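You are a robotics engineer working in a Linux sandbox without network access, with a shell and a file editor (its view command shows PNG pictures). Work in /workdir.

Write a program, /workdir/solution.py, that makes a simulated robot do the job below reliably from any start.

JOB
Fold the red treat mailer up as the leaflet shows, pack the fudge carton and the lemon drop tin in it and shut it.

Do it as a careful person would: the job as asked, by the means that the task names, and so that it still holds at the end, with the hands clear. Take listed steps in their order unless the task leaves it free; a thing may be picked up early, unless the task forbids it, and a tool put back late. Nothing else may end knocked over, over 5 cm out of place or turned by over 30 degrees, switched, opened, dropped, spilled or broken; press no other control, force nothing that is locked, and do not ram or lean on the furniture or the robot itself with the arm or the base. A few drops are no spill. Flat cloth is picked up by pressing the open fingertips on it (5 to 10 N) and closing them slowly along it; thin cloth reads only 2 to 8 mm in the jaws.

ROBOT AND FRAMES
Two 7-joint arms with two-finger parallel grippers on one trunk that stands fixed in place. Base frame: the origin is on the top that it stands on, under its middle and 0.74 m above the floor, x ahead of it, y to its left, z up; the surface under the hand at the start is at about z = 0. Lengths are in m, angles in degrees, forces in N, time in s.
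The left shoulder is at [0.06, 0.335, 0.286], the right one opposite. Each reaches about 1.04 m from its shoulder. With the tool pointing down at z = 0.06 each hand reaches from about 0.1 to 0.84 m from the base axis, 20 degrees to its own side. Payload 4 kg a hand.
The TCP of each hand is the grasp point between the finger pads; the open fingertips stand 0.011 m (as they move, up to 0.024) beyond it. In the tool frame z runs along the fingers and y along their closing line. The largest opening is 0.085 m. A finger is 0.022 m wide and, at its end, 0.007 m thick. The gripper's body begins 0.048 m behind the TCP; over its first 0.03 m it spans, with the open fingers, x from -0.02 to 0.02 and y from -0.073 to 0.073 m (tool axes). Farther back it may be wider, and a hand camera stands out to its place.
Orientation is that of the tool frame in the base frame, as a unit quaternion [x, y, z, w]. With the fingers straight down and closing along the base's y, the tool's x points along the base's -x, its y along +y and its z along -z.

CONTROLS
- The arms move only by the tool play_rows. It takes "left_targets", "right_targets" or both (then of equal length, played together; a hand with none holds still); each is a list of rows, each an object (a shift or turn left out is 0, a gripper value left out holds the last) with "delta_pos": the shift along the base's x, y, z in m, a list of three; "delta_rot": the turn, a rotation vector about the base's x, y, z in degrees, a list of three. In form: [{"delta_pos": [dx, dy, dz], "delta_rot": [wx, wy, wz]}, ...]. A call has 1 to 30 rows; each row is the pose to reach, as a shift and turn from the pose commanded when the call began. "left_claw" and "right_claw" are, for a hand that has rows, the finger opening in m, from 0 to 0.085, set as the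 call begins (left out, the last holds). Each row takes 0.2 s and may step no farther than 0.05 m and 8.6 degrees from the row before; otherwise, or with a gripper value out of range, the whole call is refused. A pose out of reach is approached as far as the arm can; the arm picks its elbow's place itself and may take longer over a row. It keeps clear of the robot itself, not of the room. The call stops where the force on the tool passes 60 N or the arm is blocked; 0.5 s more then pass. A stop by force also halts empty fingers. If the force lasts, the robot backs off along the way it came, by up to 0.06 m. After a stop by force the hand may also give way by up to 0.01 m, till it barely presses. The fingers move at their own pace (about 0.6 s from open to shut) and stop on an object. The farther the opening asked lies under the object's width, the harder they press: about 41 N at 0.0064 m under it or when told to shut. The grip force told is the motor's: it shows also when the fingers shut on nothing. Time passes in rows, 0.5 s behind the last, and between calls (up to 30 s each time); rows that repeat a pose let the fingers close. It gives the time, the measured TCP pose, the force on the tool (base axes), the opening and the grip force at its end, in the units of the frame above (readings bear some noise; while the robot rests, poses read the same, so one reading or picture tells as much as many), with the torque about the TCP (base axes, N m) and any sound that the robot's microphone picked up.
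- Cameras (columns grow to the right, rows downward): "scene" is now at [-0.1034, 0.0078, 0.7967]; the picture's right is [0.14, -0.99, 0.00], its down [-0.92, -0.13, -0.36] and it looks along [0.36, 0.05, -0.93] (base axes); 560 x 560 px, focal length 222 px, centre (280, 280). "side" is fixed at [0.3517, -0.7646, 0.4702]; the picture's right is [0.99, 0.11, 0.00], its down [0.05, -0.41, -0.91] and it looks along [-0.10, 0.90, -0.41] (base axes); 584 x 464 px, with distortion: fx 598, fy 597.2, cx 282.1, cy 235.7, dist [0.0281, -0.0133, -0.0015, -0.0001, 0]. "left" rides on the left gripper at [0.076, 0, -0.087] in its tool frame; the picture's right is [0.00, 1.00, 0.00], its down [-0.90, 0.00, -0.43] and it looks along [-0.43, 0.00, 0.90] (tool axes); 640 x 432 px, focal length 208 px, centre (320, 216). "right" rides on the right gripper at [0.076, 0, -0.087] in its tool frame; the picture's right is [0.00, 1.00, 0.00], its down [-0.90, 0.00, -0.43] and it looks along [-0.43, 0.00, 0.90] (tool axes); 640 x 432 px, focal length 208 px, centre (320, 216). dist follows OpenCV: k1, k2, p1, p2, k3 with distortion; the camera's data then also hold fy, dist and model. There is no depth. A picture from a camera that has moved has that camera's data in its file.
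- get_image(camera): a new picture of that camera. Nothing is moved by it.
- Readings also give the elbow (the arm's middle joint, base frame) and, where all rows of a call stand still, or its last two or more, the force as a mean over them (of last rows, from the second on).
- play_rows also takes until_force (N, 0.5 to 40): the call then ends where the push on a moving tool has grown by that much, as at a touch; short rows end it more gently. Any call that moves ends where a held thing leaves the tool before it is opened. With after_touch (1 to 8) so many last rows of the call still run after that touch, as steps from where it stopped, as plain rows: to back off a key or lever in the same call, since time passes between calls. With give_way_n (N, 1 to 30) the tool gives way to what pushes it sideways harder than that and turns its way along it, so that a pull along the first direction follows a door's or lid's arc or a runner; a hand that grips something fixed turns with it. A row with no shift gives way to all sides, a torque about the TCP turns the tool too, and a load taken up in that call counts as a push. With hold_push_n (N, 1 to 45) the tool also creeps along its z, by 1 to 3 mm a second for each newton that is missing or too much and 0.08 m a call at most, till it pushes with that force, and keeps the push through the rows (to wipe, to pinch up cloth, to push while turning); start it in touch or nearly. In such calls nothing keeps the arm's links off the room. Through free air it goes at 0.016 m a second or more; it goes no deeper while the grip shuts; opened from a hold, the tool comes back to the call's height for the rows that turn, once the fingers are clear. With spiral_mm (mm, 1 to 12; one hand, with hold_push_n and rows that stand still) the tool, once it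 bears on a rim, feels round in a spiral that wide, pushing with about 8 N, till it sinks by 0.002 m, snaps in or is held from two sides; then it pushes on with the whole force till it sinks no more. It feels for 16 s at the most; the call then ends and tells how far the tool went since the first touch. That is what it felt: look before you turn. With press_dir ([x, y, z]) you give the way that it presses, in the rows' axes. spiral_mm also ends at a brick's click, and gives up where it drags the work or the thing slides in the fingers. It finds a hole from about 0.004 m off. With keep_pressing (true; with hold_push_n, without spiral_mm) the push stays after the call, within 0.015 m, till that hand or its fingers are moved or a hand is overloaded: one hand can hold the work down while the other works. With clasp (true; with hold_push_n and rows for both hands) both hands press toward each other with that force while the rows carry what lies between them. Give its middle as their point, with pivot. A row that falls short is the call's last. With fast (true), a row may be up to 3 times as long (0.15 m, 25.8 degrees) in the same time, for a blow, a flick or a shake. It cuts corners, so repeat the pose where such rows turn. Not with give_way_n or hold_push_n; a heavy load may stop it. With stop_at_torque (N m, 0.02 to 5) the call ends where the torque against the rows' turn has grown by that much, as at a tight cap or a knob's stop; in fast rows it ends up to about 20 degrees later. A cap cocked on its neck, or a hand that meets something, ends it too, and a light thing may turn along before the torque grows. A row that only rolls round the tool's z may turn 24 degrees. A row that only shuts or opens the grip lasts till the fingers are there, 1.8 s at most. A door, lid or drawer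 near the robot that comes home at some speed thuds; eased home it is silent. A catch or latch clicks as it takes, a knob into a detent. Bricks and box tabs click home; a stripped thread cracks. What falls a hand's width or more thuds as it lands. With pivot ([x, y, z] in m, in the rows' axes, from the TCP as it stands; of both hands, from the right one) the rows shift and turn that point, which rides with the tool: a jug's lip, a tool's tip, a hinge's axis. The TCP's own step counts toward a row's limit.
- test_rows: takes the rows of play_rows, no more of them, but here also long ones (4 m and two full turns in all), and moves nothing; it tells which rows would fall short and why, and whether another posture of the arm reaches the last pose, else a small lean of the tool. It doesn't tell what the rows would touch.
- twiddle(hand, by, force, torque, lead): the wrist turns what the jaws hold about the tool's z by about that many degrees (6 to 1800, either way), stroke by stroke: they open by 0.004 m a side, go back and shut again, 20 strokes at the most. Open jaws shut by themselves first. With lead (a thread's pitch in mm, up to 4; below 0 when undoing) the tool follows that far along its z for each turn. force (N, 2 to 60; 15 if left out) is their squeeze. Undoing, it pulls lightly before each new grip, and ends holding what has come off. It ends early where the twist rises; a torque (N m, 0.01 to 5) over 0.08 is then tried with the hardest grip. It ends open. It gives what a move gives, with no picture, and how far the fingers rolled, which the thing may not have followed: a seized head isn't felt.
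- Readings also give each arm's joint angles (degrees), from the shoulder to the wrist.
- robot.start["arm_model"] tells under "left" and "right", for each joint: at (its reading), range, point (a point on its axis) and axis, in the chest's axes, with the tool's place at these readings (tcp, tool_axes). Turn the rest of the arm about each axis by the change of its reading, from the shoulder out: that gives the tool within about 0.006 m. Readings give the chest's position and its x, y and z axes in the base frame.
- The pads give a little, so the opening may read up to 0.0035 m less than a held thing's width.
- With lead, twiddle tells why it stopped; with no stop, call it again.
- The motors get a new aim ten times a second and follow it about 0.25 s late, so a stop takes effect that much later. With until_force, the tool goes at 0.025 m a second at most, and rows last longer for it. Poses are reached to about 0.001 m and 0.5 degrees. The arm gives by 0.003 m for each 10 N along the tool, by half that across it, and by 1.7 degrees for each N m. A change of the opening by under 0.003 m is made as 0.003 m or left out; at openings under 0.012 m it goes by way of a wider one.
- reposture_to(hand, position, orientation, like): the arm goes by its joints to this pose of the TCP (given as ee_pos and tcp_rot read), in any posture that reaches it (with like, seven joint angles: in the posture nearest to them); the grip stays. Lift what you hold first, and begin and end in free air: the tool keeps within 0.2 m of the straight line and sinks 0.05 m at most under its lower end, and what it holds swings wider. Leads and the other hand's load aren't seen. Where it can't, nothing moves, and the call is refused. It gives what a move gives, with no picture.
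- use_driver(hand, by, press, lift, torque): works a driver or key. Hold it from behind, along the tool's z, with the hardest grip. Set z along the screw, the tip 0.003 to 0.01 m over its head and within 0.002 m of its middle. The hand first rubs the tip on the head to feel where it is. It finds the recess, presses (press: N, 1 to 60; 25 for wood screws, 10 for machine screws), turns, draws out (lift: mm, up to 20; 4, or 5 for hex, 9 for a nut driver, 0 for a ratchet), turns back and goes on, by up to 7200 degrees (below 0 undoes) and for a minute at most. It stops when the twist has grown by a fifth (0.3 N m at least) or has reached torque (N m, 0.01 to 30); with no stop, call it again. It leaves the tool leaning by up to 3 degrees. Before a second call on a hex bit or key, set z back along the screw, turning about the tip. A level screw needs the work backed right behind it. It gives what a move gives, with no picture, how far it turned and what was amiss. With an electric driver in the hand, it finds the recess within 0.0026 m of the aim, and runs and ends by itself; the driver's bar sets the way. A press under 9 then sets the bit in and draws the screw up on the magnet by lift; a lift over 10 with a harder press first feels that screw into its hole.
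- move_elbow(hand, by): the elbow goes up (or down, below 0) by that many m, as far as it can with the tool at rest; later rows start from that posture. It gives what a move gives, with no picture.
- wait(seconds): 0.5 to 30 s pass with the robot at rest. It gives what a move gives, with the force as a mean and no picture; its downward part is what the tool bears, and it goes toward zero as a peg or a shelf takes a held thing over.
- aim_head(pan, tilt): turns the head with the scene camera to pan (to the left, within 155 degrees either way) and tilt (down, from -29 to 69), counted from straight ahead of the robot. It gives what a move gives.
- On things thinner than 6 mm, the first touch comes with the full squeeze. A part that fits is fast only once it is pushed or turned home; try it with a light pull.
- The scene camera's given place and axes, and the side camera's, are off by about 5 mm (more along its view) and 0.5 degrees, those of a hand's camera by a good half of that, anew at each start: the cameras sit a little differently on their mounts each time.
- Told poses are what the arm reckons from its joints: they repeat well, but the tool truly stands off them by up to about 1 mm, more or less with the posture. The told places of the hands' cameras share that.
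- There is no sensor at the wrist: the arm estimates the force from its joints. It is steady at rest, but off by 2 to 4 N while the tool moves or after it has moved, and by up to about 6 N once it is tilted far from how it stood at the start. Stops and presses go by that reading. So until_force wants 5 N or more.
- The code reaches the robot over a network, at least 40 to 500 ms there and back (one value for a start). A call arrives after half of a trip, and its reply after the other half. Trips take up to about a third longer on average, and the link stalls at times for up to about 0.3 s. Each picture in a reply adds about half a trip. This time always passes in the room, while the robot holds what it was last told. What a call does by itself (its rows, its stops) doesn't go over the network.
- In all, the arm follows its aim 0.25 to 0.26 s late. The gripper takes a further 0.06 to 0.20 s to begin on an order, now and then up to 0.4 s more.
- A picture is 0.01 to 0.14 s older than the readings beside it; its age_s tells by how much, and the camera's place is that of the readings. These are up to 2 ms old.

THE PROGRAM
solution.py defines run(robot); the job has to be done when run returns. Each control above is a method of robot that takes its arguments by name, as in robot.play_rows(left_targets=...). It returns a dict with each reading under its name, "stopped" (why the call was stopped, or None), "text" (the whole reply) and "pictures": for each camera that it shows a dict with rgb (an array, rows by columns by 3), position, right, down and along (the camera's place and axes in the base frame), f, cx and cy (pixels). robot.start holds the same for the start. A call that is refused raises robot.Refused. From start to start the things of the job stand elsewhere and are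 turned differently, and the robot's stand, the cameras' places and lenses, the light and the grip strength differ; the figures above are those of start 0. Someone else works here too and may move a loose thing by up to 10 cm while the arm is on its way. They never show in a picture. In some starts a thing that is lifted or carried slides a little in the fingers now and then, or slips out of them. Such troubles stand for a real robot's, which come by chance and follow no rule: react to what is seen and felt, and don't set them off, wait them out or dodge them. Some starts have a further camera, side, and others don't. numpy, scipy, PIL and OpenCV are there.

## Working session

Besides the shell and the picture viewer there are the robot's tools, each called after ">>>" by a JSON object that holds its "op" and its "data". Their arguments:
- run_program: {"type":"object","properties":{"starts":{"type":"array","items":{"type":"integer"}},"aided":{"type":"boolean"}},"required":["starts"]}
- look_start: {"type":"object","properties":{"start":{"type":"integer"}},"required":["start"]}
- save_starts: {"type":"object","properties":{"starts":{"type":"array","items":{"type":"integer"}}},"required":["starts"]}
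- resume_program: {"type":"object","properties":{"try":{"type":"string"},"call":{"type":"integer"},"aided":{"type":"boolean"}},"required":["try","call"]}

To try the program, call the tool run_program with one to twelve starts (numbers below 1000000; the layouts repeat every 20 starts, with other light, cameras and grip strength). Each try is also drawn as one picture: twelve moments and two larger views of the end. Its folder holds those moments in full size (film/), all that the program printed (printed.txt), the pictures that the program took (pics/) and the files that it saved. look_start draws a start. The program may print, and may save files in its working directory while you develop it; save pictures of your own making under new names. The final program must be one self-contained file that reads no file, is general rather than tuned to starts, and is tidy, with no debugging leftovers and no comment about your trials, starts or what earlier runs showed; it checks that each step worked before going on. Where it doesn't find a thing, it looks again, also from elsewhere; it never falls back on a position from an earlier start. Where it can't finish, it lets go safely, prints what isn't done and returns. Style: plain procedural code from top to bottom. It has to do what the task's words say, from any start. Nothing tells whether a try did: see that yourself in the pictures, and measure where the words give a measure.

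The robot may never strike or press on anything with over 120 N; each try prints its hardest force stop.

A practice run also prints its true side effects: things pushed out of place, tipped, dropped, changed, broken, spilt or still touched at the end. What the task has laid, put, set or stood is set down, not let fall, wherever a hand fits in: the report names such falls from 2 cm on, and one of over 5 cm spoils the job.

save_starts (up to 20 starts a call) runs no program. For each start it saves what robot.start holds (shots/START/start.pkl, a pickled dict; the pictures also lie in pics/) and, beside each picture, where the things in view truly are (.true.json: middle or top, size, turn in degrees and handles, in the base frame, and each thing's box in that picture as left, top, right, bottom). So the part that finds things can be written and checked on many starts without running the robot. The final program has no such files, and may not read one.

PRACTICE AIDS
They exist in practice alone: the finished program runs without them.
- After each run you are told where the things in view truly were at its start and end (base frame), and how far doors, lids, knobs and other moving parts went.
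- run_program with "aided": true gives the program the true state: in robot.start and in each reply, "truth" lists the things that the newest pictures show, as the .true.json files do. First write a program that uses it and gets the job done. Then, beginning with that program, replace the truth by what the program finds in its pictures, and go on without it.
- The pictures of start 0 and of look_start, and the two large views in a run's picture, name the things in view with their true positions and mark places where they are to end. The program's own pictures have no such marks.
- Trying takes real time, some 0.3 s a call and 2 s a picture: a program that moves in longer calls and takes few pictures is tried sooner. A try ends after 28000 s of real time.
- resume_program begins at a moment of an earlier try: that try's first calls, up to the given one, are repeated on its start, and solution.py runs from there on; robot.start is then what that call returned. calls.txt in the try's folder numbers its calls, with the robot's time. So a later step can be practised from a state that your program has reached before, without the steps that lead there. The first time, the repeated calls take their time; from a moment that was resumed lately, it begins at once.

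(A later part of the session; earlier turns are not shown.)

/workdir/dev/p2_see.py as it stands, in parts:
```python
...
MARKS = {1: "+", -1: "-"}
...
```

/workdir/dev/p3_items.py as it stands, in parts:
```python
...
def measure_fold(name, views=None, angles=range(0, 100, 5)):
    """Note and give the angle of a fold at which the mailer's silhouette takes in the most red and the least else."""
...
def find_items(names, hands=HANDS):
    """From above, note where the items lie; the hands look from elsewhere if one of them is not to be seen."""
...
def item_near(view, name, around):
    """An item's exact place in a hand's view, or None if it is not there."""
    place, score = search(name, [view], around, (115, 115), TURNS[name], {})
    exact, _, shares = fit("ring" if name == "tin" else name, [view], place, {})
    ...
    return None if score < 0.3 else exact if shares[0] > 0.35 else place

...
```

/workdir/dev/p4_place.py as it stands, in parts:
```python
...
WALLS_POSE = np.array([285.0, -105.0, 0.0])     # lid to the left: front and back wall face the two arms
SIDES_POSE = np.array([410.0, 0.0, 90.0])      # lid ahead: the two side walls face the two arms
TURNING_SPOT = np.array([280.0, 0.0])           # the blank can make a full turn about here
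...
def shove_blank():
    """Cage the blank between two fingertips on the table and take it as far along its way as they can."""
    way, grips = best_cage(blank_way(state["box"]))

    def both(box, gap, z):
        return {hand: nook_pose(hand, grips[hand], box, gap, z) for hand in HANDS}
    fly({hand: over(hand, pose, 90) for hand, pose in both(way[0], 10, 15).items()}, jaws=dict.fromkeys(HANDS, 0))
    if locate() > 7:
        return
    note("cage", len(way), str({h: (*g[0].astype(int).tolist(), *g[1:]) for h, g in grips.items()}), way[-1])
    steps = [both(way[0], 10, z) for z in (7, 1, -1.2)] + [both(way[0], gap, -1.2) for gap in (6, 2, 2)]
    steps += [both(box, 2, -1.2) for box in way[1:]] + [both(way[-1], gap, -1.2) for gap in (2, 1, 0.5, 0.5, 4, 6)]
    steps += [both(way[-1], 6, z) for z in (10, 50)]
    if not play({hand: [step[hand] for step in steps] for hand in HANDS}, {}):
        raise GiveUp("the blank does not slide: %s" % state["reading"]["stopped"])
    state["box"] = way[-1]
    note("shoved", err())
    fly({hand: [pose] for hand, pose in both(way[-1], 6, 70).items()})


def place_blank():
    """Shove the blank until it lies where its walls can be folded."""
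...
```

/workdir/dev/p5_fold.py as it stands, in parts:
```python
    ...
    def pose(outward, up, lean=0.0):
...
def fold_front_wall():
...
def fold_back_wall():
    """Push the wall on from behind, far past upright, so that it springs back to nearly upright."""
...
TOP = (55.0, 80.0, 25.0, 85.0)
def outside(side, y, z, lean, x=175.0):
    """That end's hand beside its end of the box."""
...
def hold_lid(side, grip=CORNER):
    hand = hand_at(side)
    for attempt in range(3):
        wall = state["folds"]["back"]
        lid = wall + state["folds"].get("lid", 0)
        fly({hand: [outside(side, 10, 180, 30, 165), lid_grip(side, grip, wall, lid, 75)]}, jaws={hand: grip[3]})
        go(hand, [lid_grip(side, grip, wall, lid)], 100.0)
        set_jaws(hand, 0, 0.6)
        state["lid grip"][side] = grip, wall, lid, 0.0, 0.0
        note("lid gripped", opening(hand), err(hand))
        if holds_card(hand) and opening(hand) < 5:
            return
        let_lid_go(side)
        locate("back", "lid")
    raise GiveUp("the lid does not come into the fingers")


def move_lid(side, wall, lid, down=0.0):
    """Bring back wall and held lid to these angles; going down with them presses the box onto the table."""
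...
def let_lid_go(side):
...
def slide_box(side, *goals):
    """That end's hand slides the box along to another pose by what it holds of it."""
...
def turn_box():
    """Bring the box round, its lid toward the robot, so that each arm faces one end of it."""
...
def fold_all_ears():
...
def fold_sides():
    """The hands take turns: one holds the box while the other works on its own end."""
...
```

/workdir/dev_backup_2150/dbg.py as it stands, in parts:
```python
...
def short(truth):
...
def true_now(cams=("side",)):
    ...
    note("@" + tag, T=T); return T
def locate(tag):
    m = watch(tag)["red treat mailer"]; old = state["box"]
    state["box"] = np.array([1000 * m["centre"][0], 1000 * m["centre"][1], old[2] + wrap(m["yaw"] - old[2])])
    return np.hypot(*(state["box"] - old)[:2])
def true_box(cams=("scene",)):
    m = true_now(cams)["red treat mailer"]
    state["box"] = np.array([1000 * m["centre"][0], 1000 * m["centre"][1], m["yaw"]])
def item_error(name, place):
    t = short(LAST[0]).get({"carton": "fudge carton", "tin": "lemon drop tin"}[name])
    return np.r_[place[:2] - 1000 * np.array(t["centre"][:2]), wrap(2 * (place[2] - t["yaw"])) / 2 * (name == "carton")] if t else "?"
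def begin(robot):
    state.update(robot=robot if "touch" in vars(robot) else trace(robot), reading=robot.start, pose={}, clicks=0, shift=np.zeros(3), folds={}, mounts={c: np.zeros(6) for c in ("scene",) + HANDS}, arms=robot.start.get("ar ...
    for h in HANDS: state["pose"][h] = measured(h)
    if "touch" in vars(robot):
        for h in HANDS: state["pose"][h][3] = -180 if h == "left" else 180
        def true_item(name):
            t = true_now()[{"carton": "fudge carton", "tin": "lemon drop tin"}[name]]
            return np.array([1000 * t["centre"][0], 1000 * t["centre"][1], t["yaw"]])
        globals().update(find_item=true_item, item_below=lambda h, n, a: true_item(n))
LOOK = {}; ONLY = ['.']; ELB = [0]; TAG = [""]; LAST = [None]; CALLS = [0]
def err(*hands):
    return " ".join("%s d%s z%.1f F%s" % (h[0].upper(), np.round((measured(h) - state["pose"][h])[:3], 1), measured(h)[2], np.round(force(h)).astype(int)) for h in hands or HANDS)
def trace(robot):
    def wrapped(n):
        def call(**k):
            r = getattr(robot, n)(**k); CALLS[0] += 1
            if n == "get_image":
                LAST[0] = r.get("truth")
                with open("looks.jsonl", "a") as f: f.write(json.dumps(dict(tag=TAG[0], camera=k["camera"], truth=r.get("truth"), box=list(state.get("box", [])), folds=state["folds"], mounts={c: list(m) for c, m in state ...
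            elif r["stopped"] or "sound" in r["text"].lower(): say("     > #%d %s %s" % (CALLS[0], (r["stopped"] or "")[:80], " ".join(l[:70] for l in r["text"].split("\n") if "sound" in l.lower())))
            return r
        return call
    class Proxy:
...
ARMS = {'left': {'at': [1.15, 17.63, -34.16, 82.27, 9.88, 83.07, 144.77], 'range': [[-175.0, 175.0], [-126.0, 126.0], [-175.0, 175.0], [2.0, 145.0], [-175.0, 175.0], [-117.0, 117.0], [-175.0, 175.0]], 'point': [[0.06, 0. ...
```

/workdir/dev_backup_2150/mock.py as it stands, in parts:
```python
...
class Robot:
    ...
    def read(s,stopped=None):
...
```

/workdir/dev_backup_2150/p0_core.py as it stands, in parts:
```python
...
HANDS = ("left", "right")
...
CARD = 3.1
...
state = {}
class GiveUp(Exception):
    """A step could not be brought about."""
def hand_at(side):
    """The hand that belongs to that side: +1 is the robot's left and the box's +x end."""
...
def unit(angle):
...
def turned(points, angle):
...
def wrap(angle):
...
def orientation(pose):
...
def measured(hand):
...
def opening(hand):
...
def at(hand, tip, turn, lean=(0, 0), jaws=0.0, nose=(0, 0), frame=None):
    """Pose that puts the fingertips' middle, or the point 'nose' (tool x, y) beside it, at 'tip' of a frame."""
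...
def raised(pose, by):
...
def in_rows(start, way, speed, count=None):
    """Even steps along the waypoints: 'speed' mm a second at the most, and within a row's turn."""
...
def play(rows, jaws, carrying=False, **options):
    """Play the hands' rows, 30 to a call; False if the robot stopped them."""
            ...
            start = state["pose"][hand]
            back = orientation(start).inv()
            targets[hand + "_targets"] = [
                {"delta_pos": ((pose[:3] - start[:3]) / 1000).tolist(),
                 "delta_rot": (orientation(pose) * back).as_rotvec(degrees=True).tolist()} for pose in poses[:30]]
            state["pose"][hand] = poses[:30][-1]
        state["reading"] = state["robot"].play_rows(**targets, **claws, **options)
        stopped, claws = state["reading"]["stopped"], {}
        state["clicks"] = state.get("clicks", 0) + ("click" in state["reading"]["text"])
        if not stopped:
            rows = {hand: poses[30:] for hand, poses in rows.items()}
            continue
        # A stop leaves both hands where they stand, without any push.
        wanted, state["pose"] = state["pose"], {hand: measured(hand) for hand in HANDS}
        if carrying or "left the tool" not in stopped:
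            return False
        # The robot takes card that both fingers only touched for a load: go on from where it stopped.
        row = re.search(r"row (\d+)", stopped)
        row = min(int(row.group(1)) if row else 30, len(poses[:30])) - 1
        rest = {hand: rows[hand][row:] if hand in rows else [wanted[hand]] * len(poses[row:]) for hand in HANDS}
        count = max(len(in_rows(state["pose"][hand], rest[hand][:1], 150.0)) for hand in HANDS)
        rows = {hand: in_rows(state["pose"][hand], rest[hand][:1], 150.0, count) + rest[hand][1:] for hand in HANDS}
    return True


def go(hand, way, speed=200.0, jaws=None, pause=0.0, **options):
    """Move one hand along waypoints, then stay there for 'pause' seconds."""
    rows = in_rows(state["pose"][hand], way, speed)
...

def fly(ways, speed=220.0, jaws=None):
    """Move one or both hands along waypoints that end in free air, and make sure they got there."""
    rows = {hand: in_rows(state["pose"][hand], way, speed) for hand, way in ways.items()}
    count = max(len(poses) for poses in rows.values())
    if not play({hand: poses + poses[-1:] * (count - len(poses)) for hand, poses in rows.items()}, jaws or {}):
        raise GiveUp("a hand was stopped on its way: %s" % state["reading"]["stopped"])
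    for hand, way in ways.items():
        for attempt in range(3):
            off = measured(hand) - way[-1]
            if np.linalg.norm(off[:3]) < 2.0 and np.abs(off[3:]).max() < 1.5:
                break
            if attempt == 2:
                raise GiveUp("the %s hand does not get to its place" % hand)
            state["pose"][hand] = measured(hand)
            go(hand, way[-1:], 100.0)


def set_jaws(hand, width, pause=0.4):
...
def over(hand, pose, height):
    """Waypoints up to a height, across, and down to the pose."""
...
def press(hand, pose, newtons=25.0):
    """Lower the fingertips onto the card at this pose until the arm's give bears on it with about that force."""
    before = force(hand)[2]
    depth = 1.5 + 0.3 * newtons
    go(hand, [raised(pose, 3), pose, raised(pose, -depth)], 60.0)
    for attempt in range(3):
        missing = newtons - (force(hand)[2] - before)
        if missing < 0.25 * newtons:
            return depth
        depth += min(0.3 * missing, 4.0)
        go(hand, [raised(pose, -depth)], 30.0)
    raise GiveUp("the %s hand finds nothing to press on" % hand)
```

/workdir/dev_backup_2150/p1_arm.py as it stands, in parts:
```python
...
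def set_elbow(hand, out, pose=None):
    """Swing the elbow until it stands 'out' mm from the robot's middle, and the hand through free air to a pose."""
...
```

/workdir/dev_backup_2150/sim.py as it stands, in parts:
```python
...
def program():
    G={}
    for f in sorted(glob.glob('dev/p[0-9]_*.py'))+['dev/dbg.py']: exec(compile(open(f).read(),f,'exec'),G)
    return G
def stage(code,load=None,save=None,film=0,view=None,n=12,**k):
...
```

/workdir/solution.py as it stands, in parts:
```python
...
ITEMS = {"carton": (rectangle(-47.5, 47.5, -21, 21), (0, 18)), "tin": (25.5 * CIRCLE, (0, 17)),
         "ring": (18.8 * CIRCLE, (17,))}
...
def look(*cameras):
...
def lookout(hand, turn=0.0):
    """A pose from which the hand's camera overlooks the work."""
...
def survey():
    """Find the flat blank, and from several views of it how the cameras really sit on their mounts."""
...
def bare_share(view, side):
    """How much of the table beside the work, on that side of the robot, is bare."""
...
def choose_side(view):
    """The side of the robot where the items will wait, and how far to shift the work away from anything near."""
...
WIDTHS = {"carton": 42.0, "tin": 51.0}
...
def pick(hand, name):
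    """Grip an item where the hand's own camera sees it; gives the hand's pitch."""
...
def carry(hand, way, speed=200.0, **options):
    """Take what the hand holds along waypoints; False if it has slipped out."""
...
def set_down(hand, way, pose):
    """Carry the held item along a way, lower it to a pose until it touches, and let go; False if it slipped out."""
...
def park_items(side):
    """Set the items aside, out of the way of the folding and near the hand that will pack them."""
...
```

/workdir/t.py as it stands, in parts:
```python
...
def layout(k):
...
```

```bash
cd /workdir && cat > dev/p6_shut.py <<'EOF'


# ---------------------------------------------------------------- packing

def put_in(side, name, x):
    """That end's hand fetches an item and sets it down in the box, while the other bends the lid out of its way."""
    hand = hand_at(side)
    move_lid(-side, 89.5, 64, 1)
    pitch = pick(hand, name)
    way = [at(hand, (along, 1, z), 90 - 90 * side, (pitch * side, 0), jaws=WIDTHS[name])
           for along, z in ((175 * side, 40), (160 * side, 108), (x, 108), (x, 30), (x, 11))]
    set_down(hand, name, [raised(state["pose"][hand], 30)] + way[:-1], way[-1])


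def item_in_box(side, name):
    """From above, an item's place in the box's frame, or None if it is not inside."""
    hand = hand_at(side)
    fly({hand: over(hand, at(hand, (15 * side, -30, 160), -90), 184)})
    move_lid(-side, 89.5, 90)
    locate()
    view, = look(hand)
    seen = item_near({**view, "place": view["place"] - (0, 0, CARD)}, name, state["box"])
    if seen is None:
        return None
    place = np.r_[turned((seen - state["box"])[:2], -state["box"][2]), seen[2] - state["box"][2]]
    note("in box", name, place)
    return place if (np.abs(place[:2]) < (84, 48)).all() else None


def drag_item(side, place, goal):
    """Shift an item on the box's floor by pressing the fingertips on its top."""
    hand = hand_at(side)

    def on_top(spot, z):
        return at(hand, (*spot, z), -90, (0, -22), nose=(11, 0))
    move_lid(-side, 89.5, 90, 3)
    fly({hand: [on_top(place[:2], 120), on_top(place[:2], 40)]}, jaws={hand: 0})
    press(hand, on_top(place[:2], CARD + 18), 8)
    end = state["pose"][hand] + on_top(goal, 0) - on_top(place[:2], 0)
    go(hand, [end], 15.0, pause=0.4)
    fly({hand: [raised(end, 8), raised(end, 100)]})


def pack(side, name, near, far):
    """Bring an item to lie between two marks along the box, clear of the flaps to come; gives where it begins."""
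    x, place = side * (near + far) / 2, None
    for attempt in range(8):
        if place is None:
            put_in(side, name, x)
        else:
            drag_item(side, place, (x, 0))
        place = item_in_box(side, name)
        if place is None:
            find_items([name], [hand_at(side)])
            continue
        along, across = ((place[:2] + turned(ITEMS[name][0], place[2])) * (side, 1)).T
        if along.min() > near and along.max() < far and across.min() > -43:
            return along.min()
    raise GiveUp("the %s does not come to lie flat in the box" % name)


def pack_items(side):
    hand = hand_at(side)
    hold_lid(-side)
    move_lid(-side, 89.5, 90)
    fly({hand: [outside(side, -20, 100, 0, 170)]})
    slide_box(-side, SIDES_POSE + (0, 50 * side, 25 * side))
    carton_begins = pack(side, "carton", -24.5, 79.5)
    pack(side, "tin", -79.5, carton_begins + 1)
    fly({hand: over(hand, outside(side, -20, 100, 10, 170), 150)})


# ---------------------------------------------------------------- the lid's wings

def wing_pose(side, angle, clear=0.0):
    """Shut fingers on the outer face of a lid wing that is folded by this angle."""
    lean = (np.interp(angle, [30, 110], [35, 50]) * side, np.interp(angle, [0, 110], [0, -22]))
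    along, normal = np.r_[unit(-angle) * (side, 1), 0], np.r_[unit(90 - angle) * (side, 1), 0]
    facing = orientation([0, 0, 0, 90 - 90 * side, *lean]).inv().apply(normal)
    thick = max(np.abs(facing[:2]) @ (11, 7), np.abs(facing[:2]) @ (10, 12) + 6.5 * facing[2])
    spot = np.interp(angle, [40, 100, 150], [36, 27, 32]) * along + (thick + CARD / 2 + clear) * normal
    return at(hand_at(side), spot + (82.0 * side, 51.4, 103), 90 - 90 * side, lean)


def fold_wing(side):
    """Sweep the wing round, well past square, so that it springs back to square; the other hand holds the lid."""
    hand, name = hand_at(side), "wing" + MARKS[side]
    for attempt in range(3):
        move_lid(-side, 89.5, 90, 4)
        fly({hand: [outside(side, 30, 106, 30, 165), outside(side, 78, 106, 30, 165), wing_pose(side, 0, 16)]},
            jaws={hand: 0})
        go(hand, [wing_pose(side, angle) for angle in np.linspace(0, 164, 14)], 70.0, pause=3.0)
        note("wing", err(hand))
        fly({hand: [wing_pose(side, 130), wing_pose(side, 105), wing_pose(side, 80, 8), outside(side, 20, 106, 30, 165)]},
            150.0)
        move_lid(-side, 89.5, 90)
        if measure_fold(name, angles=(0, 30, 90)) == 90:
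            return
        locate()
    raise GiveUp("a wing of the lid does not stay folded in")


def fold_wings(side):
    slide_box(-side, SIDES_POSE + (0, -20 * side, 0))
    fold_wing(side)
    hold_lid(side, TOP)
    let_lid_go(-side)
    slide_box(side, SIDES_POSE + (0, 20 * side, 0))
    fold_wing(-side)


# ---------------------------------------------------------------- shutting

LID_HINGE = np.array([51.4, 59.6])


def tuck_pose(hand, lid, fold, reach):
    """Shut fingers on the tuck flap, 'reach' from its crease; the lid stands at 90 and is shut at 180."""
    spot = LID_HINGE + 99.7 * unit(lid) + CARD / 2 * unit(lid + fold - 90) + reach * unit(lid + fold)
    return at(hand, (0, *spot), -90, (0, -np.interp(fold, [30, 100], [28, 42])), nose=(-11, 0))


def hinge_pose(side, lean, away=0.0):
    """Shut fingers against the back wall; as the hand rocks forward, its knuckle takes the lid down."""
    y = np.interp(lean, [0, 30], [52.5, 54.0]) + away + 21 * np.tan(np.radians(max(-lean, 0)))
    tip = np.array([y, 40.0]) - 6.5 * unit(90 - lean)
    return at(hand_at(side), (0, *tip), 90 - 90 * side, (0, lean), nose=(0, 11.8 * side))


def lower_lid(side):
    """That end's hand backs the box and lowers the lid while the other guides the tuck flap in and presses it home."""
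    back, front = hand_at(side), hand_at(-side)

    def before(y, z, lean=42):
        return at(front, (0, y, z), -90, (0, -lean), nose=(-11, 0))
    fly({back: [at(back, (50 * side, 150, 215), 90 - 90 * side, (10 * side, 25)), raised(hinge_pose(side, 38, 45), 50),
                hinge_pose(side, 38, 12)],
         front: [before(-130, 200, 20), before(-95, 80), before(-66, 44)]}, jaws={back: 0, front: 0})
    together({back: [hinge_pose(side, 38, away) for away in (8, 4, 0)], front: [before(y, 44) for y in (-62, -58, -54)]})
    note("backed", err())
    go(back, [hinge_pose(side, lean) for lean in (28, 18, 8, 0, -6, -13)], 50.0)
    note("lowered", err())

    # The tuck flap is bent under until its edge hangs inside the front wall, and then goes down with the lid.
    way = [tuck_pose(front, 142, fold, 40) for fold in (10, 30, 50, 65, 80, 95, 108, 120)]
    fly({front: [before(-100, 60), before(-115, 150, 30), raised(way[0], 15)]})
    go(front, way, 50.0)
    note("guided", err())
    steps = (-17, 146, 120, 37), (-21, 150, 119, 33), (-25, 154, 117, 27), (-28, 157, 114, 23), (-28, 157, 114, 23)
    together({back: [hinge_pose(side, step[0]) for step in steps], front: [tuck_pose(front, *step[1:]) for step in steps]})
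    note("entered", err())

    fly({front: [before(-62, 80), before(-66, 112), before(-40, 114)]}, 120.0)
    go(front, [before(-36, 98)], 40.0)
    together({front: in_rows(state["pose"][front], [before(-37, 88, 30), at(front, (0, -47, 72), -90)], 100.0, 10),
              back: [hinge_pose(side, lean) for lean in np.linspace(-26, 20, 10)]})
    if press(front, at(front, (0, -47, 60.5), -90), 12):
        go(front, [state["pose"][front]], pause=6.0)
    note("home", err())
    fly({front: [at(front, (0, -47, 110), -90), at(front, (0, -140, 190), -90), lookout(front)],
         back: [hinge_pose(side, 20, 20), at(back, (0, 150, 170), 90 - 90 * side, (0, 10)), lookout(back)]})


def shut_lid(side):
    """Turn the box so that one arm is behind it and one before it, and shut it."""
    fly({hand_at(-side): [outside(-side, 0, 235, 0, 160)]})
    slide_box(side, np.array([395.0, 15 * side, 90 - 90 * side]))
    move_lid(side, 89.5, 97)
    let_lid_go(side)
    state["folds"].update(lid=0, tuck=20)
    for attempt in range(4):
        locate("lid", "tuck")
        lower_lid(side)
        state["folds"].update(tuck=90)
        if measure_fold("lid", angles=range(0, 95, 5)) >= 80:
            return
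        state["folds"].update(lid=35, tuck=60)
    raise GiveUp("the lid does not stay shut")
EOF
cat > dev/p7_run.py <<'EOF'


# ---------------------------------------------------------------- the job

def let_go():
    """Set down an item that is still held, open the fingers a little and draw both hands back."""
    state["pose"] = {hand: measured(hand) for hand in HANDS}
    for hand in sorted(HANDS, key=holds_card):
        try:
            if opening(hand) > 30 and state["reading"][hand + "_grasp_force"] > 5:
                carry(hand, [raised(state["pose"][hand], 10 - state["pose"][hand][2])], 25.0, until_force=7)
            set_jaws(hand, min(opening(hand) + 12, 85))
            back = state["pose"][hand] + np.r_[orientation(state["pose"][hand]).apply([0, 0, -70]), 0, 0, 0]
            go(hand, [back, raised(back, max(250 - back[2], 0))], 80.0)
        except (GiveUp, state["robot"].Refused) as trouble:
            print("The %s hand could not be drawn back: %s" % (hand, trouble))


def run(robot):
    state.update(robot=robot, reading=robot.start, arms=robot.start["arm_model"], pose={}, clicks=0, shift=np.zeros(3),
                 folds={}, items={}, grips={}, mounts={camera: np.zeros(6) for camera in ("scene", *HANDS)})
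    state["pose"] = {hand: measured(hand) for hand in HANDS}
    note_begin(robot)
    to_do = ["folding the mailer up", "packing the carton and the tin", "shutting the lid"]
    try:
        view = survey()
        find_items(WIDTHS)
        side, state["shift"] = choose_side(view)
        note("side", side, state["shift"], bare_share(view, -1) * 100, bare_share(view, 1) * 100)
        park_items(side)
        place_blank()
        fold_front_wall()
        fold_back_wall()
        turn_box()
        fold_all_ears()
        fold_sides()
        del to_do[0]
        pack_items(side)
        del to_do[0]
        fold_wings(side)
        shut_lid(side)
        print("The mailer is folded, packed and shut.")
    except (GiveUp, robot.Refused) as trouble:
        note("GIVEUP", str(trouble))
        let_go()
        print("Stopped because %s. Not done: %s." % (trouble, ", ".join(to_do)))
EOF
python3 - <<'EOF'
import re
p='dev/p0_core.py';s=open(p).read()
s=s.replace('''def fly(ways, speed=220.0, jaws=None):
    """Move one or both hands along waypoints that end in free air, and make sure they got there."""
    rows = {hand: in_rows(state["pose"][hand], way, speed) for hand, way in ways.items()}
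    count = max(len(poses) for poses in rows.values())
    if not play({hand: poses + poses[-1:] * (count - len(poses)) for hand, poses in rows.items()}, jaws or {}):
        raise GiveUp("a hand was stopped on its way: %s" % state["reading"]["stopped"])
''','''def together(rows, jaws=None):
    """Play rows for one or both hands; the hand with fewer waits for the other."""
    count = max(len(poses) for poses in rows.values())
    if not play({hand: poses + poses[-1:] * (count - len(poses)) for hand, poses in rows.items()}, jaws or {}):
        raise GiveUp("a hand was stopped on its way: %s" % state["reading"]["stopped"])


def fly(ways, speed=220.0, jaws=None):
    """Move one or both hands along waypoints that end in free air, and make sure they got there."""
    together({hand: in_rows(state["pose"][hand], way, speed) for hand, way in ways.items()}, jaws)
''')
s=s.replace('''            return depth
        depth += min(0.3 * missing, 4.0)
        go(hand, [raised(pose, -depth)], 30.0)
    raise GiveUp("the %s hand finds nothing to press on" % hand)''','''            return True
        depth += min(0.3 * missing, 4.0)
        go(hand, [raised(pose, -depth)], 30.0)
    return False
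''')
s=s.replace('state["clicks"] = state.get("clicks", 0) + ("click" in state["reading"]["text"])','state["clicks"] += "click" in state["reading"]["text"]')
open(p,'w').write(s)
p='dev/p1_arm.py';s=open(p).read()
if not s.startswith('\n'): s='\n\n'+s
open(p,'w').write(s)
p='dev/p4_place.py';s=open(p).read()
s=s.replace('''    if not play({hand: [step[hand] for step in steps] for hand in HANDS}, {}):
        raise GiveUp("the blank does not slide: %s" % state["reading"]["stopped"])
''','''    together({hand: [step[hand] for step in steps] for hand in HANDS})
''').replace("# lid ahead: the two side walls face the two arms"," # lid toward the robot: each arm faces one end")
open(p,'w').write(s)
p='dev/p5_fold.py';s=open(p).read()
s=s.replace('state["lid grip"]','state["grips"]')
open(p,'w').write(s)

p='dev/dbg.py';s=open(p).read()
a=s.index('def locate(tag):');b=s.index('def true_box')
s=s[:a]+'''LONG = {'fw': 'front', 'bw': 'back', 'lid': 'lid', 'tf': 'tuck'}
for _a, _m in (('r', '+'), ('l', '-')): LONG.update({_a + 'fe': 'front ear' + _m, _a + 'be': 'back ear' + _m, _a + 'lw': 'wing' + _m, _a + 'ow': 'outer' + _m, _a + 'wt': 'top' + _m, _a + 'iw': 'inner' + _m})
BRIEF = {v: k for k, v in LONG.items()}
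def recent():
    T = {}
    for t in RECENT[-3:]: T.update(short(t))
    return T
def note_located(pose, bent, loose, shares):
    old, state["box"] = state["box"], pose
    note("LOC", (100 * shares).astype(int), "moved", np.r_[turned((pose - old)[:2], -old[2]), wrap(pose[2] - old[2])], *("%s~%d" % (BRIEF[n], bent[n]) for n in loose), T=recent())
    state["box"] = old
def note_fold(name, scores):
    note("FOLD", "%s~%d" % (BRIEF[name], state["folds"][name]), (scores - scores.min()).astype(int) if len(scores) < 5 else "", T=recent())
'''+s[b:]
a=s.index('def item_error');b=s.index('LOOK = {}')
s=s[:a]+'''def item_error(name, place):
    t = recent().get({"carton": "fudge carton", "tin": "lemon drop tin", "ring": "lemon drop tin"}[name])
    return np.r_[place[:2] - 1000 * np.array(t["centre"][:2]), wrap(2 * (place[2] - t["yaw"])) / 2 * (name == "carton")] if t else "?"
def note_begin(robot):
    state["robot"] = robot if "touch" in vars(robot) else trace(robot)
def begin(robot):
    state.update(robot=robot, reading=robot.start, pose={}, clicks=0, shift=np.zeros(3), folds={}, items={}, grips={}, mounts={c: np.zeros(6) for c in ("scene",) + HANDS}, arms=robot.start.get("arm_model") or ARMS)
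    note_begin(robot)
    for h in HANDS: state["pose"][h] = measured(h)
    if "touch" in vars(robot):
        for h in HANDS: state["pose"][h][3] = -180 if h == "left" else 180
        def true_item(name):
            t = true_now()[{"carton": "fudge carton", "tin": "lemon drop tin"}[name]]
            return np.array([1000 * t["centre"][0], 1000 * t["centre"][1], t["yaw"]])
        def m_find(names, hands=HANDS):
            fly({hand: over(hand, lookout(hand), 250) for hand in hands}); state["items"].update({n: true_item(n) for n in names})
        def m_locate(*loose):
            T = true_now(); m = T["red treat mailer"]; old = state["box"]
            state["box"] = np.array([1000 * m["centre"][0], 1000 * m["centre"][1], old[2] + wrap(m["yaw"] - old[2])])
            state["folds"].update({n: T[BRIEF[n]]["now"] for n in loose})
            note("LOC", state["box"] - old); return np.hypot(*(state["box"] - old)[:2]) + 2 * abs(state["box"][2] - old[2])
        def m_fold(name, views=None, angles=range(0, 100, 5)):
            a = true_now()[BRIEF[name]]["now"]; state["folds"][name] = min(angles, key=lambda x: abs(x - a)); note("FOLD", name, a); return state["folds"][name]
        globals().update(find_items=m_find, item_near=lambda v, n, a: true_item(n), locate=m_locate, measure_fold=m_fold, look=lambda *c: [{"place": np.zeros(3)} for _ in c])
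'''+s[b:]
s=s.replace('LAST = [None]; CALLS = [0]','RECENT = []; CALLS = [0]').replace('LAST[0] = r.get("truth")','RECENT.append(r.get("truth"))')
s=s.replace('json.dumps(dict(tag=TAG[0],','json.dumps(dict(n=CALLS[0], tag=TAG[0], items={k: list(v) for k, v in state["items"].items()},').replace('mounts={c: list(m) for c, m in state["mounts"].items()})) + "\\n")','mounts={c: list(m) for c, m in state["mounts"].items()}), default=float) + "\\n")')
open(p,'w').write(s)
EOF
cat > mk.sh <<'EOF'
#!/bin/bash
# usage: mk.sh            -> solution.py (dev build, whole job)
#        mk.sh 'body'     -> solution.py with that body as run()
cd /workdir; (cat dev/p[0-9]_*.py dev/dbg.py; [ -n "$1" ] && python3 - "$1" <<'P'
import sys,textwrap
print("\ndef run(robot):\n    begin(robot)\n    try:\n"+textwrap.indent(sys.argv[1],' '*8)+"\n    except GiveUp as e:\n        LOOK['GIVEUP']=('side','scene'); note('GIVEUP', str(e)); print('GIVEUP', e)")
P
) > solution.py; python3 -m py_compile solution.py
EOF
cat > t3.py <<'EOF'
from t import *
k=int(sys.argv[1]);L=layout(k);L['curl']=False
R=stage('''
ELB[0]=1;ONLY[0]="%s"
real=note
def note(w,*v,**k):
    if %d or w in("FOLD","in box") or "GIVE" in w: real(w,*v)
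for hand in HANDS: set_elbow(hand,275,lookout(hand,0))
find_items(WIDTHS)
side=1 if %d in (2,4,18) else -1
if %d==18: state["shift"]=np.array([30.,60,0])
park_items(side);place_blank()
fold_front_wall();fold_back_wall();turn_box();fold_all_ears();fold_sides();pack_items(side);fold_wings(side);shut_lid(side);real("END")'''%("^(fw|bw|lid|tf)$",len(sys.argv)>2,k,k),**L)
EOF
./mk.sh && nproc && (timeout 500 python3 t3.py 13 v > /tmp/m13.txt 2>&1; cut -c1-250 /tmp/m13.txt)
```

```text
2
  27 #0 picked 49.5 15 0.0 R d[0.1 0.  0.5] z26.4 F[0 0 2] | off 0.0 0.0 0.0 tilt 0  || Lswing~mm:17 Rswing~mm:24 Rpada~tin:13 Rpadb~tin:13 E l274..274 q6>63 r219..277 q6>31
  30 #0 lowered R d[0. 0. 0.] z26.5 F[0 0 0] | off 0.0 0.0 0.0 tilt 0  || Rpada~tin:13 Rpadb~tin:13 E r193..219 q6>37
  34 #0 LOC [0. 0. 0.] | off 0.0 0.0 0.0 tilt 0  || Rpada~tin:12 Rpadb~tin:12 E l274..274 q6>63 r193..274 q6>42
  37 #0 LOC [0. 0. 0.] | off 0.0 0.0 0.0 tilt 0  ||  E l89..274 q6>42 r85..273 q6>36
  37 #0 cage 12 {'left': (-82, 202, 0, (9, 9)), 'right': (137, -53, 0, (9, 9))} [ 285. -105.    0.] | off 0.0 0.0 0.0 tilt 0  ||  E 
  43 #0 shoved L d[-0. -0. -0.] z76.2 F[0 0 0] R d[ 0.   0.  -0.1] z76.1 F[0 0 0] | off 3.9 3.6 -1.9 tilt 0  || Rpadb~rfe:3 Lpada~llw:5 Rpadb~row:4 E l66..110 q6>30 r59..108 q6>23
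  44 #0 LOC [ 3.9  3.6 -1.9] | off 0.0 0.0 0.0 tilt 0  ||  E l127..127 q6>47 r116..116 q6>34
  52 #0 LOC [0. 0. 0.] | off 0.0 0.0 0.0 tilt 0  || Lswing~mm:22 Rswing~mm:19 E l54..274 q6>38 r144..275 q6>29
  60 #0 lift R d[0. 0. 0.] z54.3 F[  0 -14   5] 1.6 | off -0.2 2.2 0.3 tilt 0 fw=31 ||  E l35..49 q6>38 r129..144 q6>26
  67 #0 lift R d[0. 0. 0.] z48.7 F[ 0 -7  3] 13.2 | off -0.5 2.2 0.3 tilt 0 fw=44 ||  E r130..246 q6>26
  87 #0 FOLD front 89.5 | off 0.1 2.2 0.4 tilt 0 fw=90 ||  E r207..257 q6>35
  93 #0 LOC [0.  2.1 0.4] | off 0.0 0.0 0.0 tilt 0 fw=89 ||  E l54..125 q6>33 r108..245 q6>29
 101 #0 lift L d[0. 0. 0.] z51.4 F[ 1 14  5] 2.4 | off 0.5 -2.7 0.0 tilt 1 fw=89 tf=31 ||  E l93..110 q6>30 r80..100 q6>31
 108 #0 lift L d[0. 0. 0.] z45.5 F[0 6 2] 13.7 | off 0.6 -2.5 0.0 tilt 0 fw=89 tf=46 ||  E l94..203 q6>30
 113 #0 FOLD tuck 54.6 | off 0.6 -2.5 0.0 tilt 0 fw=89 tf=55 ||  E l196..213 q6>36
 123 #0 gripped 2.0 | off 0.8 -2.5 -0.1 tilt 0 fw=88 tf=89 ||  E l145..206 q6>18 r106..201 q6>27
 144 #0 LOC [ 0.4 -5.5 -0.1] | off 0.0 0.0 0.0 tilt 1 bw=30 fw=86 lid=2 tf=55 || Rpadb~riw:20 Rpada~riw:11 E l80..268 q6>20 r131..235 q6>36
 162 #0 swung L d[-0.1  0.6  1.9] z45.7 F[0 7 9] R d[ 0.1  1.7 10.7] z17.7 F[ 0  0 39] | off 1.3 -3.8 1.2 tilt 0 bw=140 fw=85 lid=6 tf=54 || Lwrist~WIDE:2 Rpada~riw:11 Rpadb~riw:21 Llinkb~lid:4 Lback~tf:6 Llinka~lid:1 Llinka~rlw:2 E l97..226 q6>44
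 164 #0 FOLD back 83.0 | off 1.1 -3.9 1.1 tilt 0 bw=83 fw=84 lid=6 tf=54 || Rpada~riw:11 Rpadb~riw:20 E l110..188 q6>48
 181 #0 LOC [ 1.  -3.9  1.1] | off 0.0 0.0 0.0 tilt 0 bw=70 fw=77 lid=6 tf=54 || Rpada~riw:7 Rpadb~riw:12 Rswing~mm:53 Lswing~mm:28 E l63..270 q6>60 r140..183 q6>41
 186 #0 wall gripped 2.3 | off -0.0 0.1 0.0 tilt 0 bw=73 fw=90 lid=4 tf=54 ||  E l121..132 q6>70
 192 #0 LOC [-0.2 -0.1  0.1] | off 0.0 0.0 0.0 tilt 0 bw=75 fw=90 lid=2 tf=54 ||  E l134..319 q6>27
 205 #0 ear R d[ 0.2 -0.5  0.5] z35.4 F[ 1 -2  2] | off 2.3 1.2 -1.2 tilt 0 bw=77 fw=90 lid=-2 tf=54 || Rswing~mm:2 Rbkb~lbe:1 Rpadb~lbe:2 Rpada~lbe:3 E r140..246 q6>57
 216 #0 ear R d[-0.3 -0.3  0.2] z52.5 F[-2 -2  1] | off 0.9 -1.0 0.4 tilt 0 bw=77 fw=90 lid=-2 tf=54 || Rpada~lbe:2 Rpadb~lbe:1 Rbka~lfe:1 Rpada~lfe:2 Rpadb~lfe:3 Rbkb~lfe:3 E r46..180 q6>49
 219 #0 FOLD back ear- 86.9 | off 0.9 -0.3 0.0 tilt 0 bw=77 fw=90 lid=-2 tf=54 || Rbkb~lfe:2 Rpadb~lfe:1 E r54..130 q6>49
 219 #0 FOLD front ear- 96.7 | off 0.9 -0.3 0.0 tilt 0 bw=77 fw=90 lid=-2 tf=54 ||  E 
 224 #0 wall gripped 2.3 | off 1.0 -0.2 -0.1 tilt 0 bw=77 fw=90 lid=-2 tf=54 ||  E r50..130 q6>56
 234 #0 LOC [0.1 0.9 0. ] | off 0.0 0.0 0.0 tilt 0 bw=76 fw=90 lid=-2 tf=54 || Lswing~mm:90 E l319..337 q6>27 r58..75 q6>56
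 244 #0 ear L d[0.2 0.6 0.4] z35.4 F[1 2 1] | off -2.0 1.4 1.1 tilt 0 bw=79 fw=90 lid=-3 tf=54 || Lbka~rbe:1 Lpada~rbe:2 Lpadb~rbe:3 E l131..183 q6>65
 255 #0 ear L d[-0.3  0.3  0.2] z52.5 F[-2  2  1] | off -0.3 -0.8 -0.5 tilt 1 bw=78 fw=90 lid=-3 tf=54 || Lpadb~rbe:3 Lbkb~rfe:1 Lpadb~rfe:2 Lpada~rfe:3 Lbka~rfe:3 E l38..172 q6>51
 258 #0 FOLD back ear+ 87.5 | off -0.4 -0.0 -0.1 tilt 1 bw=78 fw=89 lid=-3 tf=54 || Lbka~rfe:2 Lpada~rfe:1 E l46..120 q6>51
 258 #0 FOLD front ear+ 97.0 | off -0.4 -0.0 -0.1 tilt 1 bw=78 fw=89 lid=-3 tf=54 ||  E 
 258 #0 LOC [ 0.  -0.4 -0.1] | off 0.0 0.0 0.0 tilt 1 bw=78 fw=89 lid=-3 tf=54 ||  E 
 263 #0 lid gripped 2.5 L d[-0.   0.1  0. ] z142.9 F[0 0 0] | off -0.0 0.1 0.0 tilt 1 bw=78 fw=89 lid=-3 tf=54 || Lwrist~HOLE:20 Lq4~LIMIT:6 Lpada~rlw:5 Lpadb~rlw:5 E l155..313 q6>35
 264 #0 lid moved L d[ 0.1 -0.   0.1] z144.9 F[1 0 1] | off -0.0 0.3 0.1 tilt 1 bw=79 fw=89 lid=4 tf=54 || Lpada~rlw:5 Lpadb~rlw:5 Lq4~LIMIT:3 E l158..158 q6>54
 268 #0 LOC [-1.1 -1.  -0.1] | off 0.0 0.0 0.0 tilt 0 bw=78 fw=89 lid=4 tf=54 || Lpada~rlw:5 Lpadb~rlw:4 Lq4~LIMIT:2 E l166..182 q6>57 r75..101 q6>56
 269 #0 lid moved L d[-0.3  0.2  2.9] z145.0 F[-1 -1 11] | off 0.0 0.0 0.0 tilt 1 bw=78 fw=89 lid=6 tf=54 || Lpada~rlw:5 Lpadb~rlw:4 E l177..177 q6>62
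 283 #0 lid moved L d[-0.4  0.4  3.2] z147.2 F[-2 -1 12] | off -1.3 -0.7 0.4 tilt 1 bw=87 fw=89 lid=6 tf=54 || Rwrist~WIDE:7 Lpada~rlw:5 Lpadb~rlw:6 Lwrist~WIDE:3 Lq4~LIMIT:2 Rbkb~liwtab:1 Rbkb~liw:1 Rpadb~liw:3 E l164..200 q6>62 r101..257 q6>51
 289 #0 curled R d[0.4 0.3 1.7] z49.9 F[1 2 6] | off -0.5 0.5 -0.8 tilt 0 bw=86 fw=88 lid=7 tf=101 || Lpada~rlw:4 Lpadb~rlw:6 Rpadb~liw:2 Rpada~liw:3 Rback~tf:5 Rbka~liw:3 E r60..115 q6>74
 292 #0 FOLD outer- 51.0 | off 0.4 -1.1 0.2 tilt 0 bw=86 fw=86 lid=6 tf=60 || Rback~tf:4 Lpada~rlw:5 Lpadb~rlw:5 Rbka~liw:2 Rpada~liw:2 Rpada~liwtab:1 E r61..178 q6>63
 299 #0 lid gripped 2.4 R d[ 0.1 -0.1  0.1] z147.0 F[1 0 0] | off 0.1 -0.7 -0.1 tilt 0 bw=87 fw=85 lid=6 tf=60 || Lpada~rlw:5 Lpadb~rlw:5 Rpada~llw:5 Rpadb~llw:5 E r167..220 q6>60
 300 #0 lid moved L d[-0.3  0.1  0.4] z147.3 F[-1  0  1] | off 0.2 -0.9 -0.2 tilt 0 bw=86 fw=85 lid=6 tf=60 || Lpada~rlw:5 Lpadb~rlw:5 Rpada~llw:5 Rpadb~llw:5 E l165..165 q6>69
 304 #0 LOC [1.9 0.9 0.1] | off 0.0 0.0 0.0 tilt 0 bw=85 fw=85 lid=7 tf=59 || Lpada~rlw:1 Rpada~llw:5 Rpadb~llw:5 E l165..212 q6>69 r174..190 q6>62
 305 #0 lid moved R d[-0.1 -0.4  1.8] z143.9 F[0 0 7] | off -0.3 0.8 -0.1 tilt 5 bw=81 fw=85 lid=8 tf=59 || Rpada~llw:5 Rpadb~llw:5 E r194..203 q6>57
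 319 #0 lid moved R d[-0.4 -0.3  2.2] z146.2 F[-2  0  8] | off 0.9 0.8 -0.4 tilt 1 bw=85 fw=85 lid=8 tf=60 || Lwrist~WIDE:7 Rpada~llw:6 Rpadb~llw:5 Rwrist~WIDE:4 Rq4~LIMIT:2 Lbka~riwtab:1 Lbka~riw:1 Lpada~riw:2 E l128..242 q6>53 r188..221 q6>57
 325 #0 curled L d[-0.1 -0.4  0.6] z48.9 F[-1 -2  2] | off 0.2 1.1 -0.1 tilt 0 bw=86 fw=84 lid=7 tf=60 || Rpada~llw:6 Rpadb~llw:4 Lpada~riw:2 Lpadb~riw:3 Lback~tf:3 Lbkb~riw:3 E l52..105 q6>76
 328 #0 FOLD outer+ 51.0 | off 0.4 0.9 -0.2 tilt 0 bw=86 fw=84 lid=6 tf=57 || Rpada~llw:5 Rpadb~llw:5 Lbkb~riw:2 Lpadb~riw:2 E l53..166 q6>64
 340 #0 half 30.0 L d[0.2 0.2 1. ] z61.8 F[0 1 3] | off -1.5 0.7 -0.5 tilt 0 bw=86 fw=84 lid=6 tf=57 || Rpada~llw:6 Rpadb~llw:4 Lpada~riw:4 Lpada~riwtab:1 Lpadb~row:10 E l141..245 q6>59
 347 #0 down 8.2 L d[0.3 0.  7.4] z41.9 F[-3  0 26] 1 | off -1.0 0.3 -0.4 tilt 0 bw=86 fw=84 lid=6 tf=57 || Rpada~llw:6 Rpadb~llw:5 Lpada~riw:16 Lpadb~row:14 E l61..116 q6>65
 352 #0 pressed L d[ 0.6 -0.1  8.3] z86.7 F[-2  0 29] 1 | off -0.8 0.1 -0.5 tilt 0 bw=86 fw=84 lid=7 tf=57 || Rpada~llw:6 Rpadb~llw:5 Lpadb~row:12 Lpada~riw:11 Lpada~rwt:7 Lpadb~rwt:12 E l64..78 q6>75
 357 #0 lid moved R d[-0.  -0.2  0.1] z147.1 F[ 0 -1  0] | off -0.4 -0.3 -0.2 tilt 0 bw=87 fw=84 lid=3 tf=57 || Rpada~llw:6 Rpadb~llw:5 Lpada~rwt:4 Lpadb~rwt:9 Lpada~riw:25 Lpadb~row:16 E l66..79 q6>76 r193..193 q6>63
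 361 #0 LOC [ 0.2 -0.7 -0.2] | off 0.0 0.0 0.0 tilt 0 bw=83 fw=83 tf=57 || Rpada~llw:1 Rpadb~llw:1 Lpadb~row:17 Lpada~riw:28 E l74..88 q6>73 r193..240 q6>63
 375 #0 half 30.1 R d[ 0.1 -0.3  1. ] z61.8 F[ 0 -1  3] | off 0.4 0.1 0.1 tilt 0 bw=83 fw=84 tf=57 || Lpadb~row:16 Lpada~riw:28 Rpadb~liwtab:1 Rpada~low:11 Rpadb~liw:4 E r140..244 q6>59
 383 #0 down 8.3 R d[ 0.4 -0.3  7.3] z41.8 F[-2 -1 25] 2 | off 0.8 0.3 0.1 tilt 0 bw=84 fw=86 lid=-2 tf=56 || Lpadb~row:15 Lpada~riw:24 Rpada~low:19 Rpadb~liw:28 E r60..115 q6>65
 388 #0 pressed R d[0.4 0.1 8.3] z86.7 F[-3  0 29] 2 | off -0.1 0.2 0.1 tilt 0 bw=84 fw=85 lid=-2 tf=56 || Lpadb~row:13 Lpada~riw:24 Rpada~low:11 Rpadb~liw:12 Rpadb~lwt:5 Rpada~lwt:15 E r63..77 q6>75
 392 #0 LOC [0.  0.3 0.1] | off 0.0 0.0 0.0 tilt 0 bw=84 fw=85 lid=-2 tf=56 || Lpadb~row:13 Lpada~riw:16 Rpada~lwt:11 Rpadb~lwt:4 E l88..190 q6>73 r78..165 q6>72
 399 #0 lid gripped 2.5 L d[0.1 0.  0.1] z147.1 F[0 0 0] | off 0.3 -5.6 0.1 tilt 0 bw=84 fw=85 lid=3 tf=56 || Lwrist~WIDE:8 Lpada~rlw:5 Lpadb~rlw:5 E l180..234 q6>64
 400 #0 lid moved L d[ 0.  -0.   0.1] z147.2 F[0 0 0] | off 0.3 -5.6 0.1 tilt 0 bw=84 fw=85 lid=6 tf=56 || Lpada~rlw:5 Lpadb~rlw:4 E l176..176 q6>66
 406 #0 LOC [ 5.1 -2.   0.1] | off 0.0 0.0 0.0 tilt 0 bw=84 fw=85 lid=6 tf=56 || Lpada~rlw:5 Lpadb~rlw:5 E l134..171 q6>67 r49..159 q6>62
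 408 #0 lid moved L d[-0.  -0.  -0.1] z137.1 F[0 0 0] | off 0.0 -6.5 -0.1 tilt 9 bw=84 fw=85 lid=-11 tf=56 || Lpada~rlw:4 Lpadb~rlw:5 E l143..175 q6>64
 415 #0 picked 40.9 0 0.0 R d[-0.  -0.   0.4] z25.6 F[0 0 1] | off 0.2 -8.4 -0.1 tilt 12 bw=84 fw=85 lid=-8 tf=56 || Rwrist~WIDE:22 Lpada~rlw:4 Lpadb~rlw:5 Rpada~carton:14 Rpadb~carton:14 E r49..172 q6>46
 420 #0 lowered R d[0. 0. 0.] z32.9 F[0 0 2] | off 1.1 -6.4 0.8 tilt 4 f(-28 8 z16 a-1) bw=81 fw=85 lid=-14 tf=57 || Rwrist~WIDE:22 Lpada~rlw:4 Lpadb~rlw:6 Rpada~carton:14 Rpadb~carton:14 Rcoupb~fw:1 E r-10..169 q6>47
 427 #0 lid moved L d[-0.1 -0.  -0.2] z146.8 F[0 0 0] | off 0.1 -4.0 0.2 tilt 0 f(-28 9 z12 a-0) bw=81 fw=86 lid=8 tf=56 || Lpada~rlw:5 Lpadb~rlw:5 Rpada~carton:14 Rpadb~carton:14 Rcoupb~fw:1 E l141..172 q6>64 r-9..111 q6>57
 427 #0 LOC [ 3.7 -1.6  0.2] | off 0.0 0.0 0.0 tilt 0 f(-28 9 z12 a-0) bw=81 fw=86 lid=8 tf=56 ||  E 
 427 #0 in box carton [ -27.5    8.6 -180.1] | off 0.0 0.0 0.0 tilt 0 f(-28 9 z12 a-0) bw=81 fw=86 lid=8 tf=56 ||  E 
 429 #0 lid moved L d[-0.2  0.  -0.2] z137.0 F[0 0 0] | off -0.5 -3.0 -0.4 tilt 7 f(-28 10 z17 a0) bw=81 fw=86 lid=-11 tf=56 || Lpada~rlw:4 Lpadb~rlw:5 E l150..183 q6>63
 436 #0 picked 49.7 0 0.0 R d[ 0.1  0.  -0. ] z23.8 F[0 0 1] | off -0.5 -3.3 -0.3 tilt 7 f(-28 10 z17 a-0) bw=81 fw=86 lid=-11 tf=56 || Lpada~rlw:4 Lpadb~rlw:5 Rpada~tin:13 Rpadb~tin:10 E r111..259 q6>15
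 444 #0 lowered R d[-0.2  0.1 -0. ] z27.7 F[-2  1  1] | off -0.1 1.2 0.0 tilt 1 f(-28 8 z12 a0) l(49 0 z12 a1) bw=81 fw=84 lid=-16 tf=56 || Lpada~rlw:4 Lpadb~rlw:5 Rpada~tin:13 Rpadb~tin:17 Rfolb~fw:2 Rcoupb~fw:1 E r-26..239 q6>23
 451 #0 lid moved L d[-0.1 -0.1 -0.2] z146.7 F[ 0  0 -1] | off -0.1 -0.7 -0.1 tilt 0 f(-26 -2 z12 a1) l(51 -3 z12 a2) bw=81 fw=81 lid=9 tf=56 || Rcoupb~fw:5 Lpada~rlw:7 Lpadb~rlw:5 Rpada~tin:13 Rpadb~tin:13 Rfola~bw:5 Rfolb~fw:12 E l148..180 q6>62 r-
 451 #0 LOC [ 0.6 -0.4 -0.1] | off 0.0 0.0 0.0 tilt 0 f(-26 -2 z12 a1) l(51 -3 z12 a2) bw=81 fw=81 lid=9 tf=56 ||  E 
 451 #0 in box tin [  50.5   -3.  -177.8] | off 0.0 0.0 0.0 tilt 0 f(-26 -2 z12 a1) l(51 -3 z12 a2) bw=81 fw=81 lid=9 tf=56 ||  E 
 457 #0 LOC [-0.8 -0.6 -0.4] | off 0.0 0.0 0.0 tilt 0 f(-33 -5 z12 a-4) l(44 -14 z12 a-4) bw=81 fw=81 lid=9 tf=56 || Lpada~rlw:5 Lpadb~rlw:5 E l153..193 q6>61 r110..148 q6>49
 458 #0 lid moved L d[-0.3  0.2  2.9] z145.8 F[-1 -1 11] | off 0.1 -0.1 0.1 tilt 0 f(-33 -5 z12 a-4) l(44 -14 z12 a-4) bw=81 fw=81 lid=10 tf=56 || Lpada~rlw:5 Lpadb~rlw:5 E l190..190 q6>61
 468 #0 wing R d[ 0.4 -1.  -0.2] z116.8 F[ 1 -4  1] | off 0.2 1.3 0.0 tilt 1 f(-33 -5 z13 a-4) l(44 -14 z12 a-5) bw=81 fw=81 lid=10 tf=56 || Lpada~rlw:5 Lpadb~rlw:6 Rbkb~llw:2 Rpadb~llw:3 Rpada~llw:7 E r151..197 q6>50
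 471 #0 lid moved L d[-0.2 -0.  -0.1] z146.8 F[0 0 0] | off 0.7 0.2 0.1 tilt 0 f(-33 -5 z12 a-4) l(44 -14 z12 a-5) bw=81 fw=81 lid=9 tf=56 || Lpada~rlw:5 Lpadb~rlw:5 Rpada~llw:3 E l193..193 q6>61 r178..183 q6>63
 471 #0 FOLD wing- 87.6 | off 0.7 0.2 0.1 tilt 0 f(-33 -5 z12 a-4) l(44 -14 z12 a-5) bw=81 fw=81 lid=9 tf=56 ||  E 
 476 #0 lid gripped 37.3 R d[ 1.8 -2.2  3.8] z165.2 F[ 9 -8 14] | off -1.0 2.6 -1.9 tilt 1 f(-32 -5 z13 a-5) l(45 -15 z13 a-6) bw=81 fw=81 lid=10 tf=52 || Lpada~rlw:7 Lpadb~rlw:4 Rlinkb~tf:51 E r161..224 q6>52
 478 #0 LOC [0.  0.7 0.2] | off 0.0 0.0 0.0 tilt 0 f(-32 -5 z12 a-5) l(45 -15 z12 a-6) bw=81 fw=81 lid=9 tf=56 || Rlinkb~tf:50 Lpada~rlw:6 Lpadb~rlw:4 E r161..224 q6>52
 483 #0 lid gripped 49.2 R d[ 3.7 -8.3  2. ] z162.6 F[ 18 -37   3] | off 1.6 11.2 -5.8 tilt 1 f(-31 -5 z14 a-6) l(46 -18 z13 a-6) bw=81 fw=81 lid=8 tf=107 || Lpada~rlw:7 Lpadb~rlw:5 Rpadb~llw:10 E r164..233 q6>51
 486 #0 LOC [-0.1 -4.7 -0.2] | off 0.0 0.0 0.0 tilt 2 f(-31 -5 z17 a-6) l(46 -19 z13 a-7) bw=81 fw=81 lid=9 tf=63 || Lpada~rlw:8 Rpadb~llw:6 Lbka~tf:2 Lpadb~rlw:4 E r164..233 q6>51
 491 #0 lid gripped 45.6 R d[ 1.8 -3.9  2.5] z163.1 F[  9 -16   8] | off 1.5 9.7 -6.6 tilt 0 f(-30 -8 z12 a-5) l(48 -20 z12 a-8) bw=81 fw=81 lid=8 tf=67 || Lpada~rlw:9 Lpadb~rlw:4 E r164..233 q6>51
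 494 #0 LOC [-0.3  4.4  0. ] | off 0.0 0.0 0.0 tilt 0 f(-30 -9 z12 a-6) l(48 -21 z12 a-8) bw=81 fw=81 lid=9 tf=59 || Lpada~rlw:10 Lpadb~rlw:4 E r164..233 q6>51
 494 #0 GIVEUP the lid does not come into the fingers  | off 0.0 0.0 0.0 tilt 0 f(-30 -9 z12 a-6) l(48 -21 z12 a-8) bw=81 fw=81 lid=9 tf=59 ||  E 
real 71 s
```

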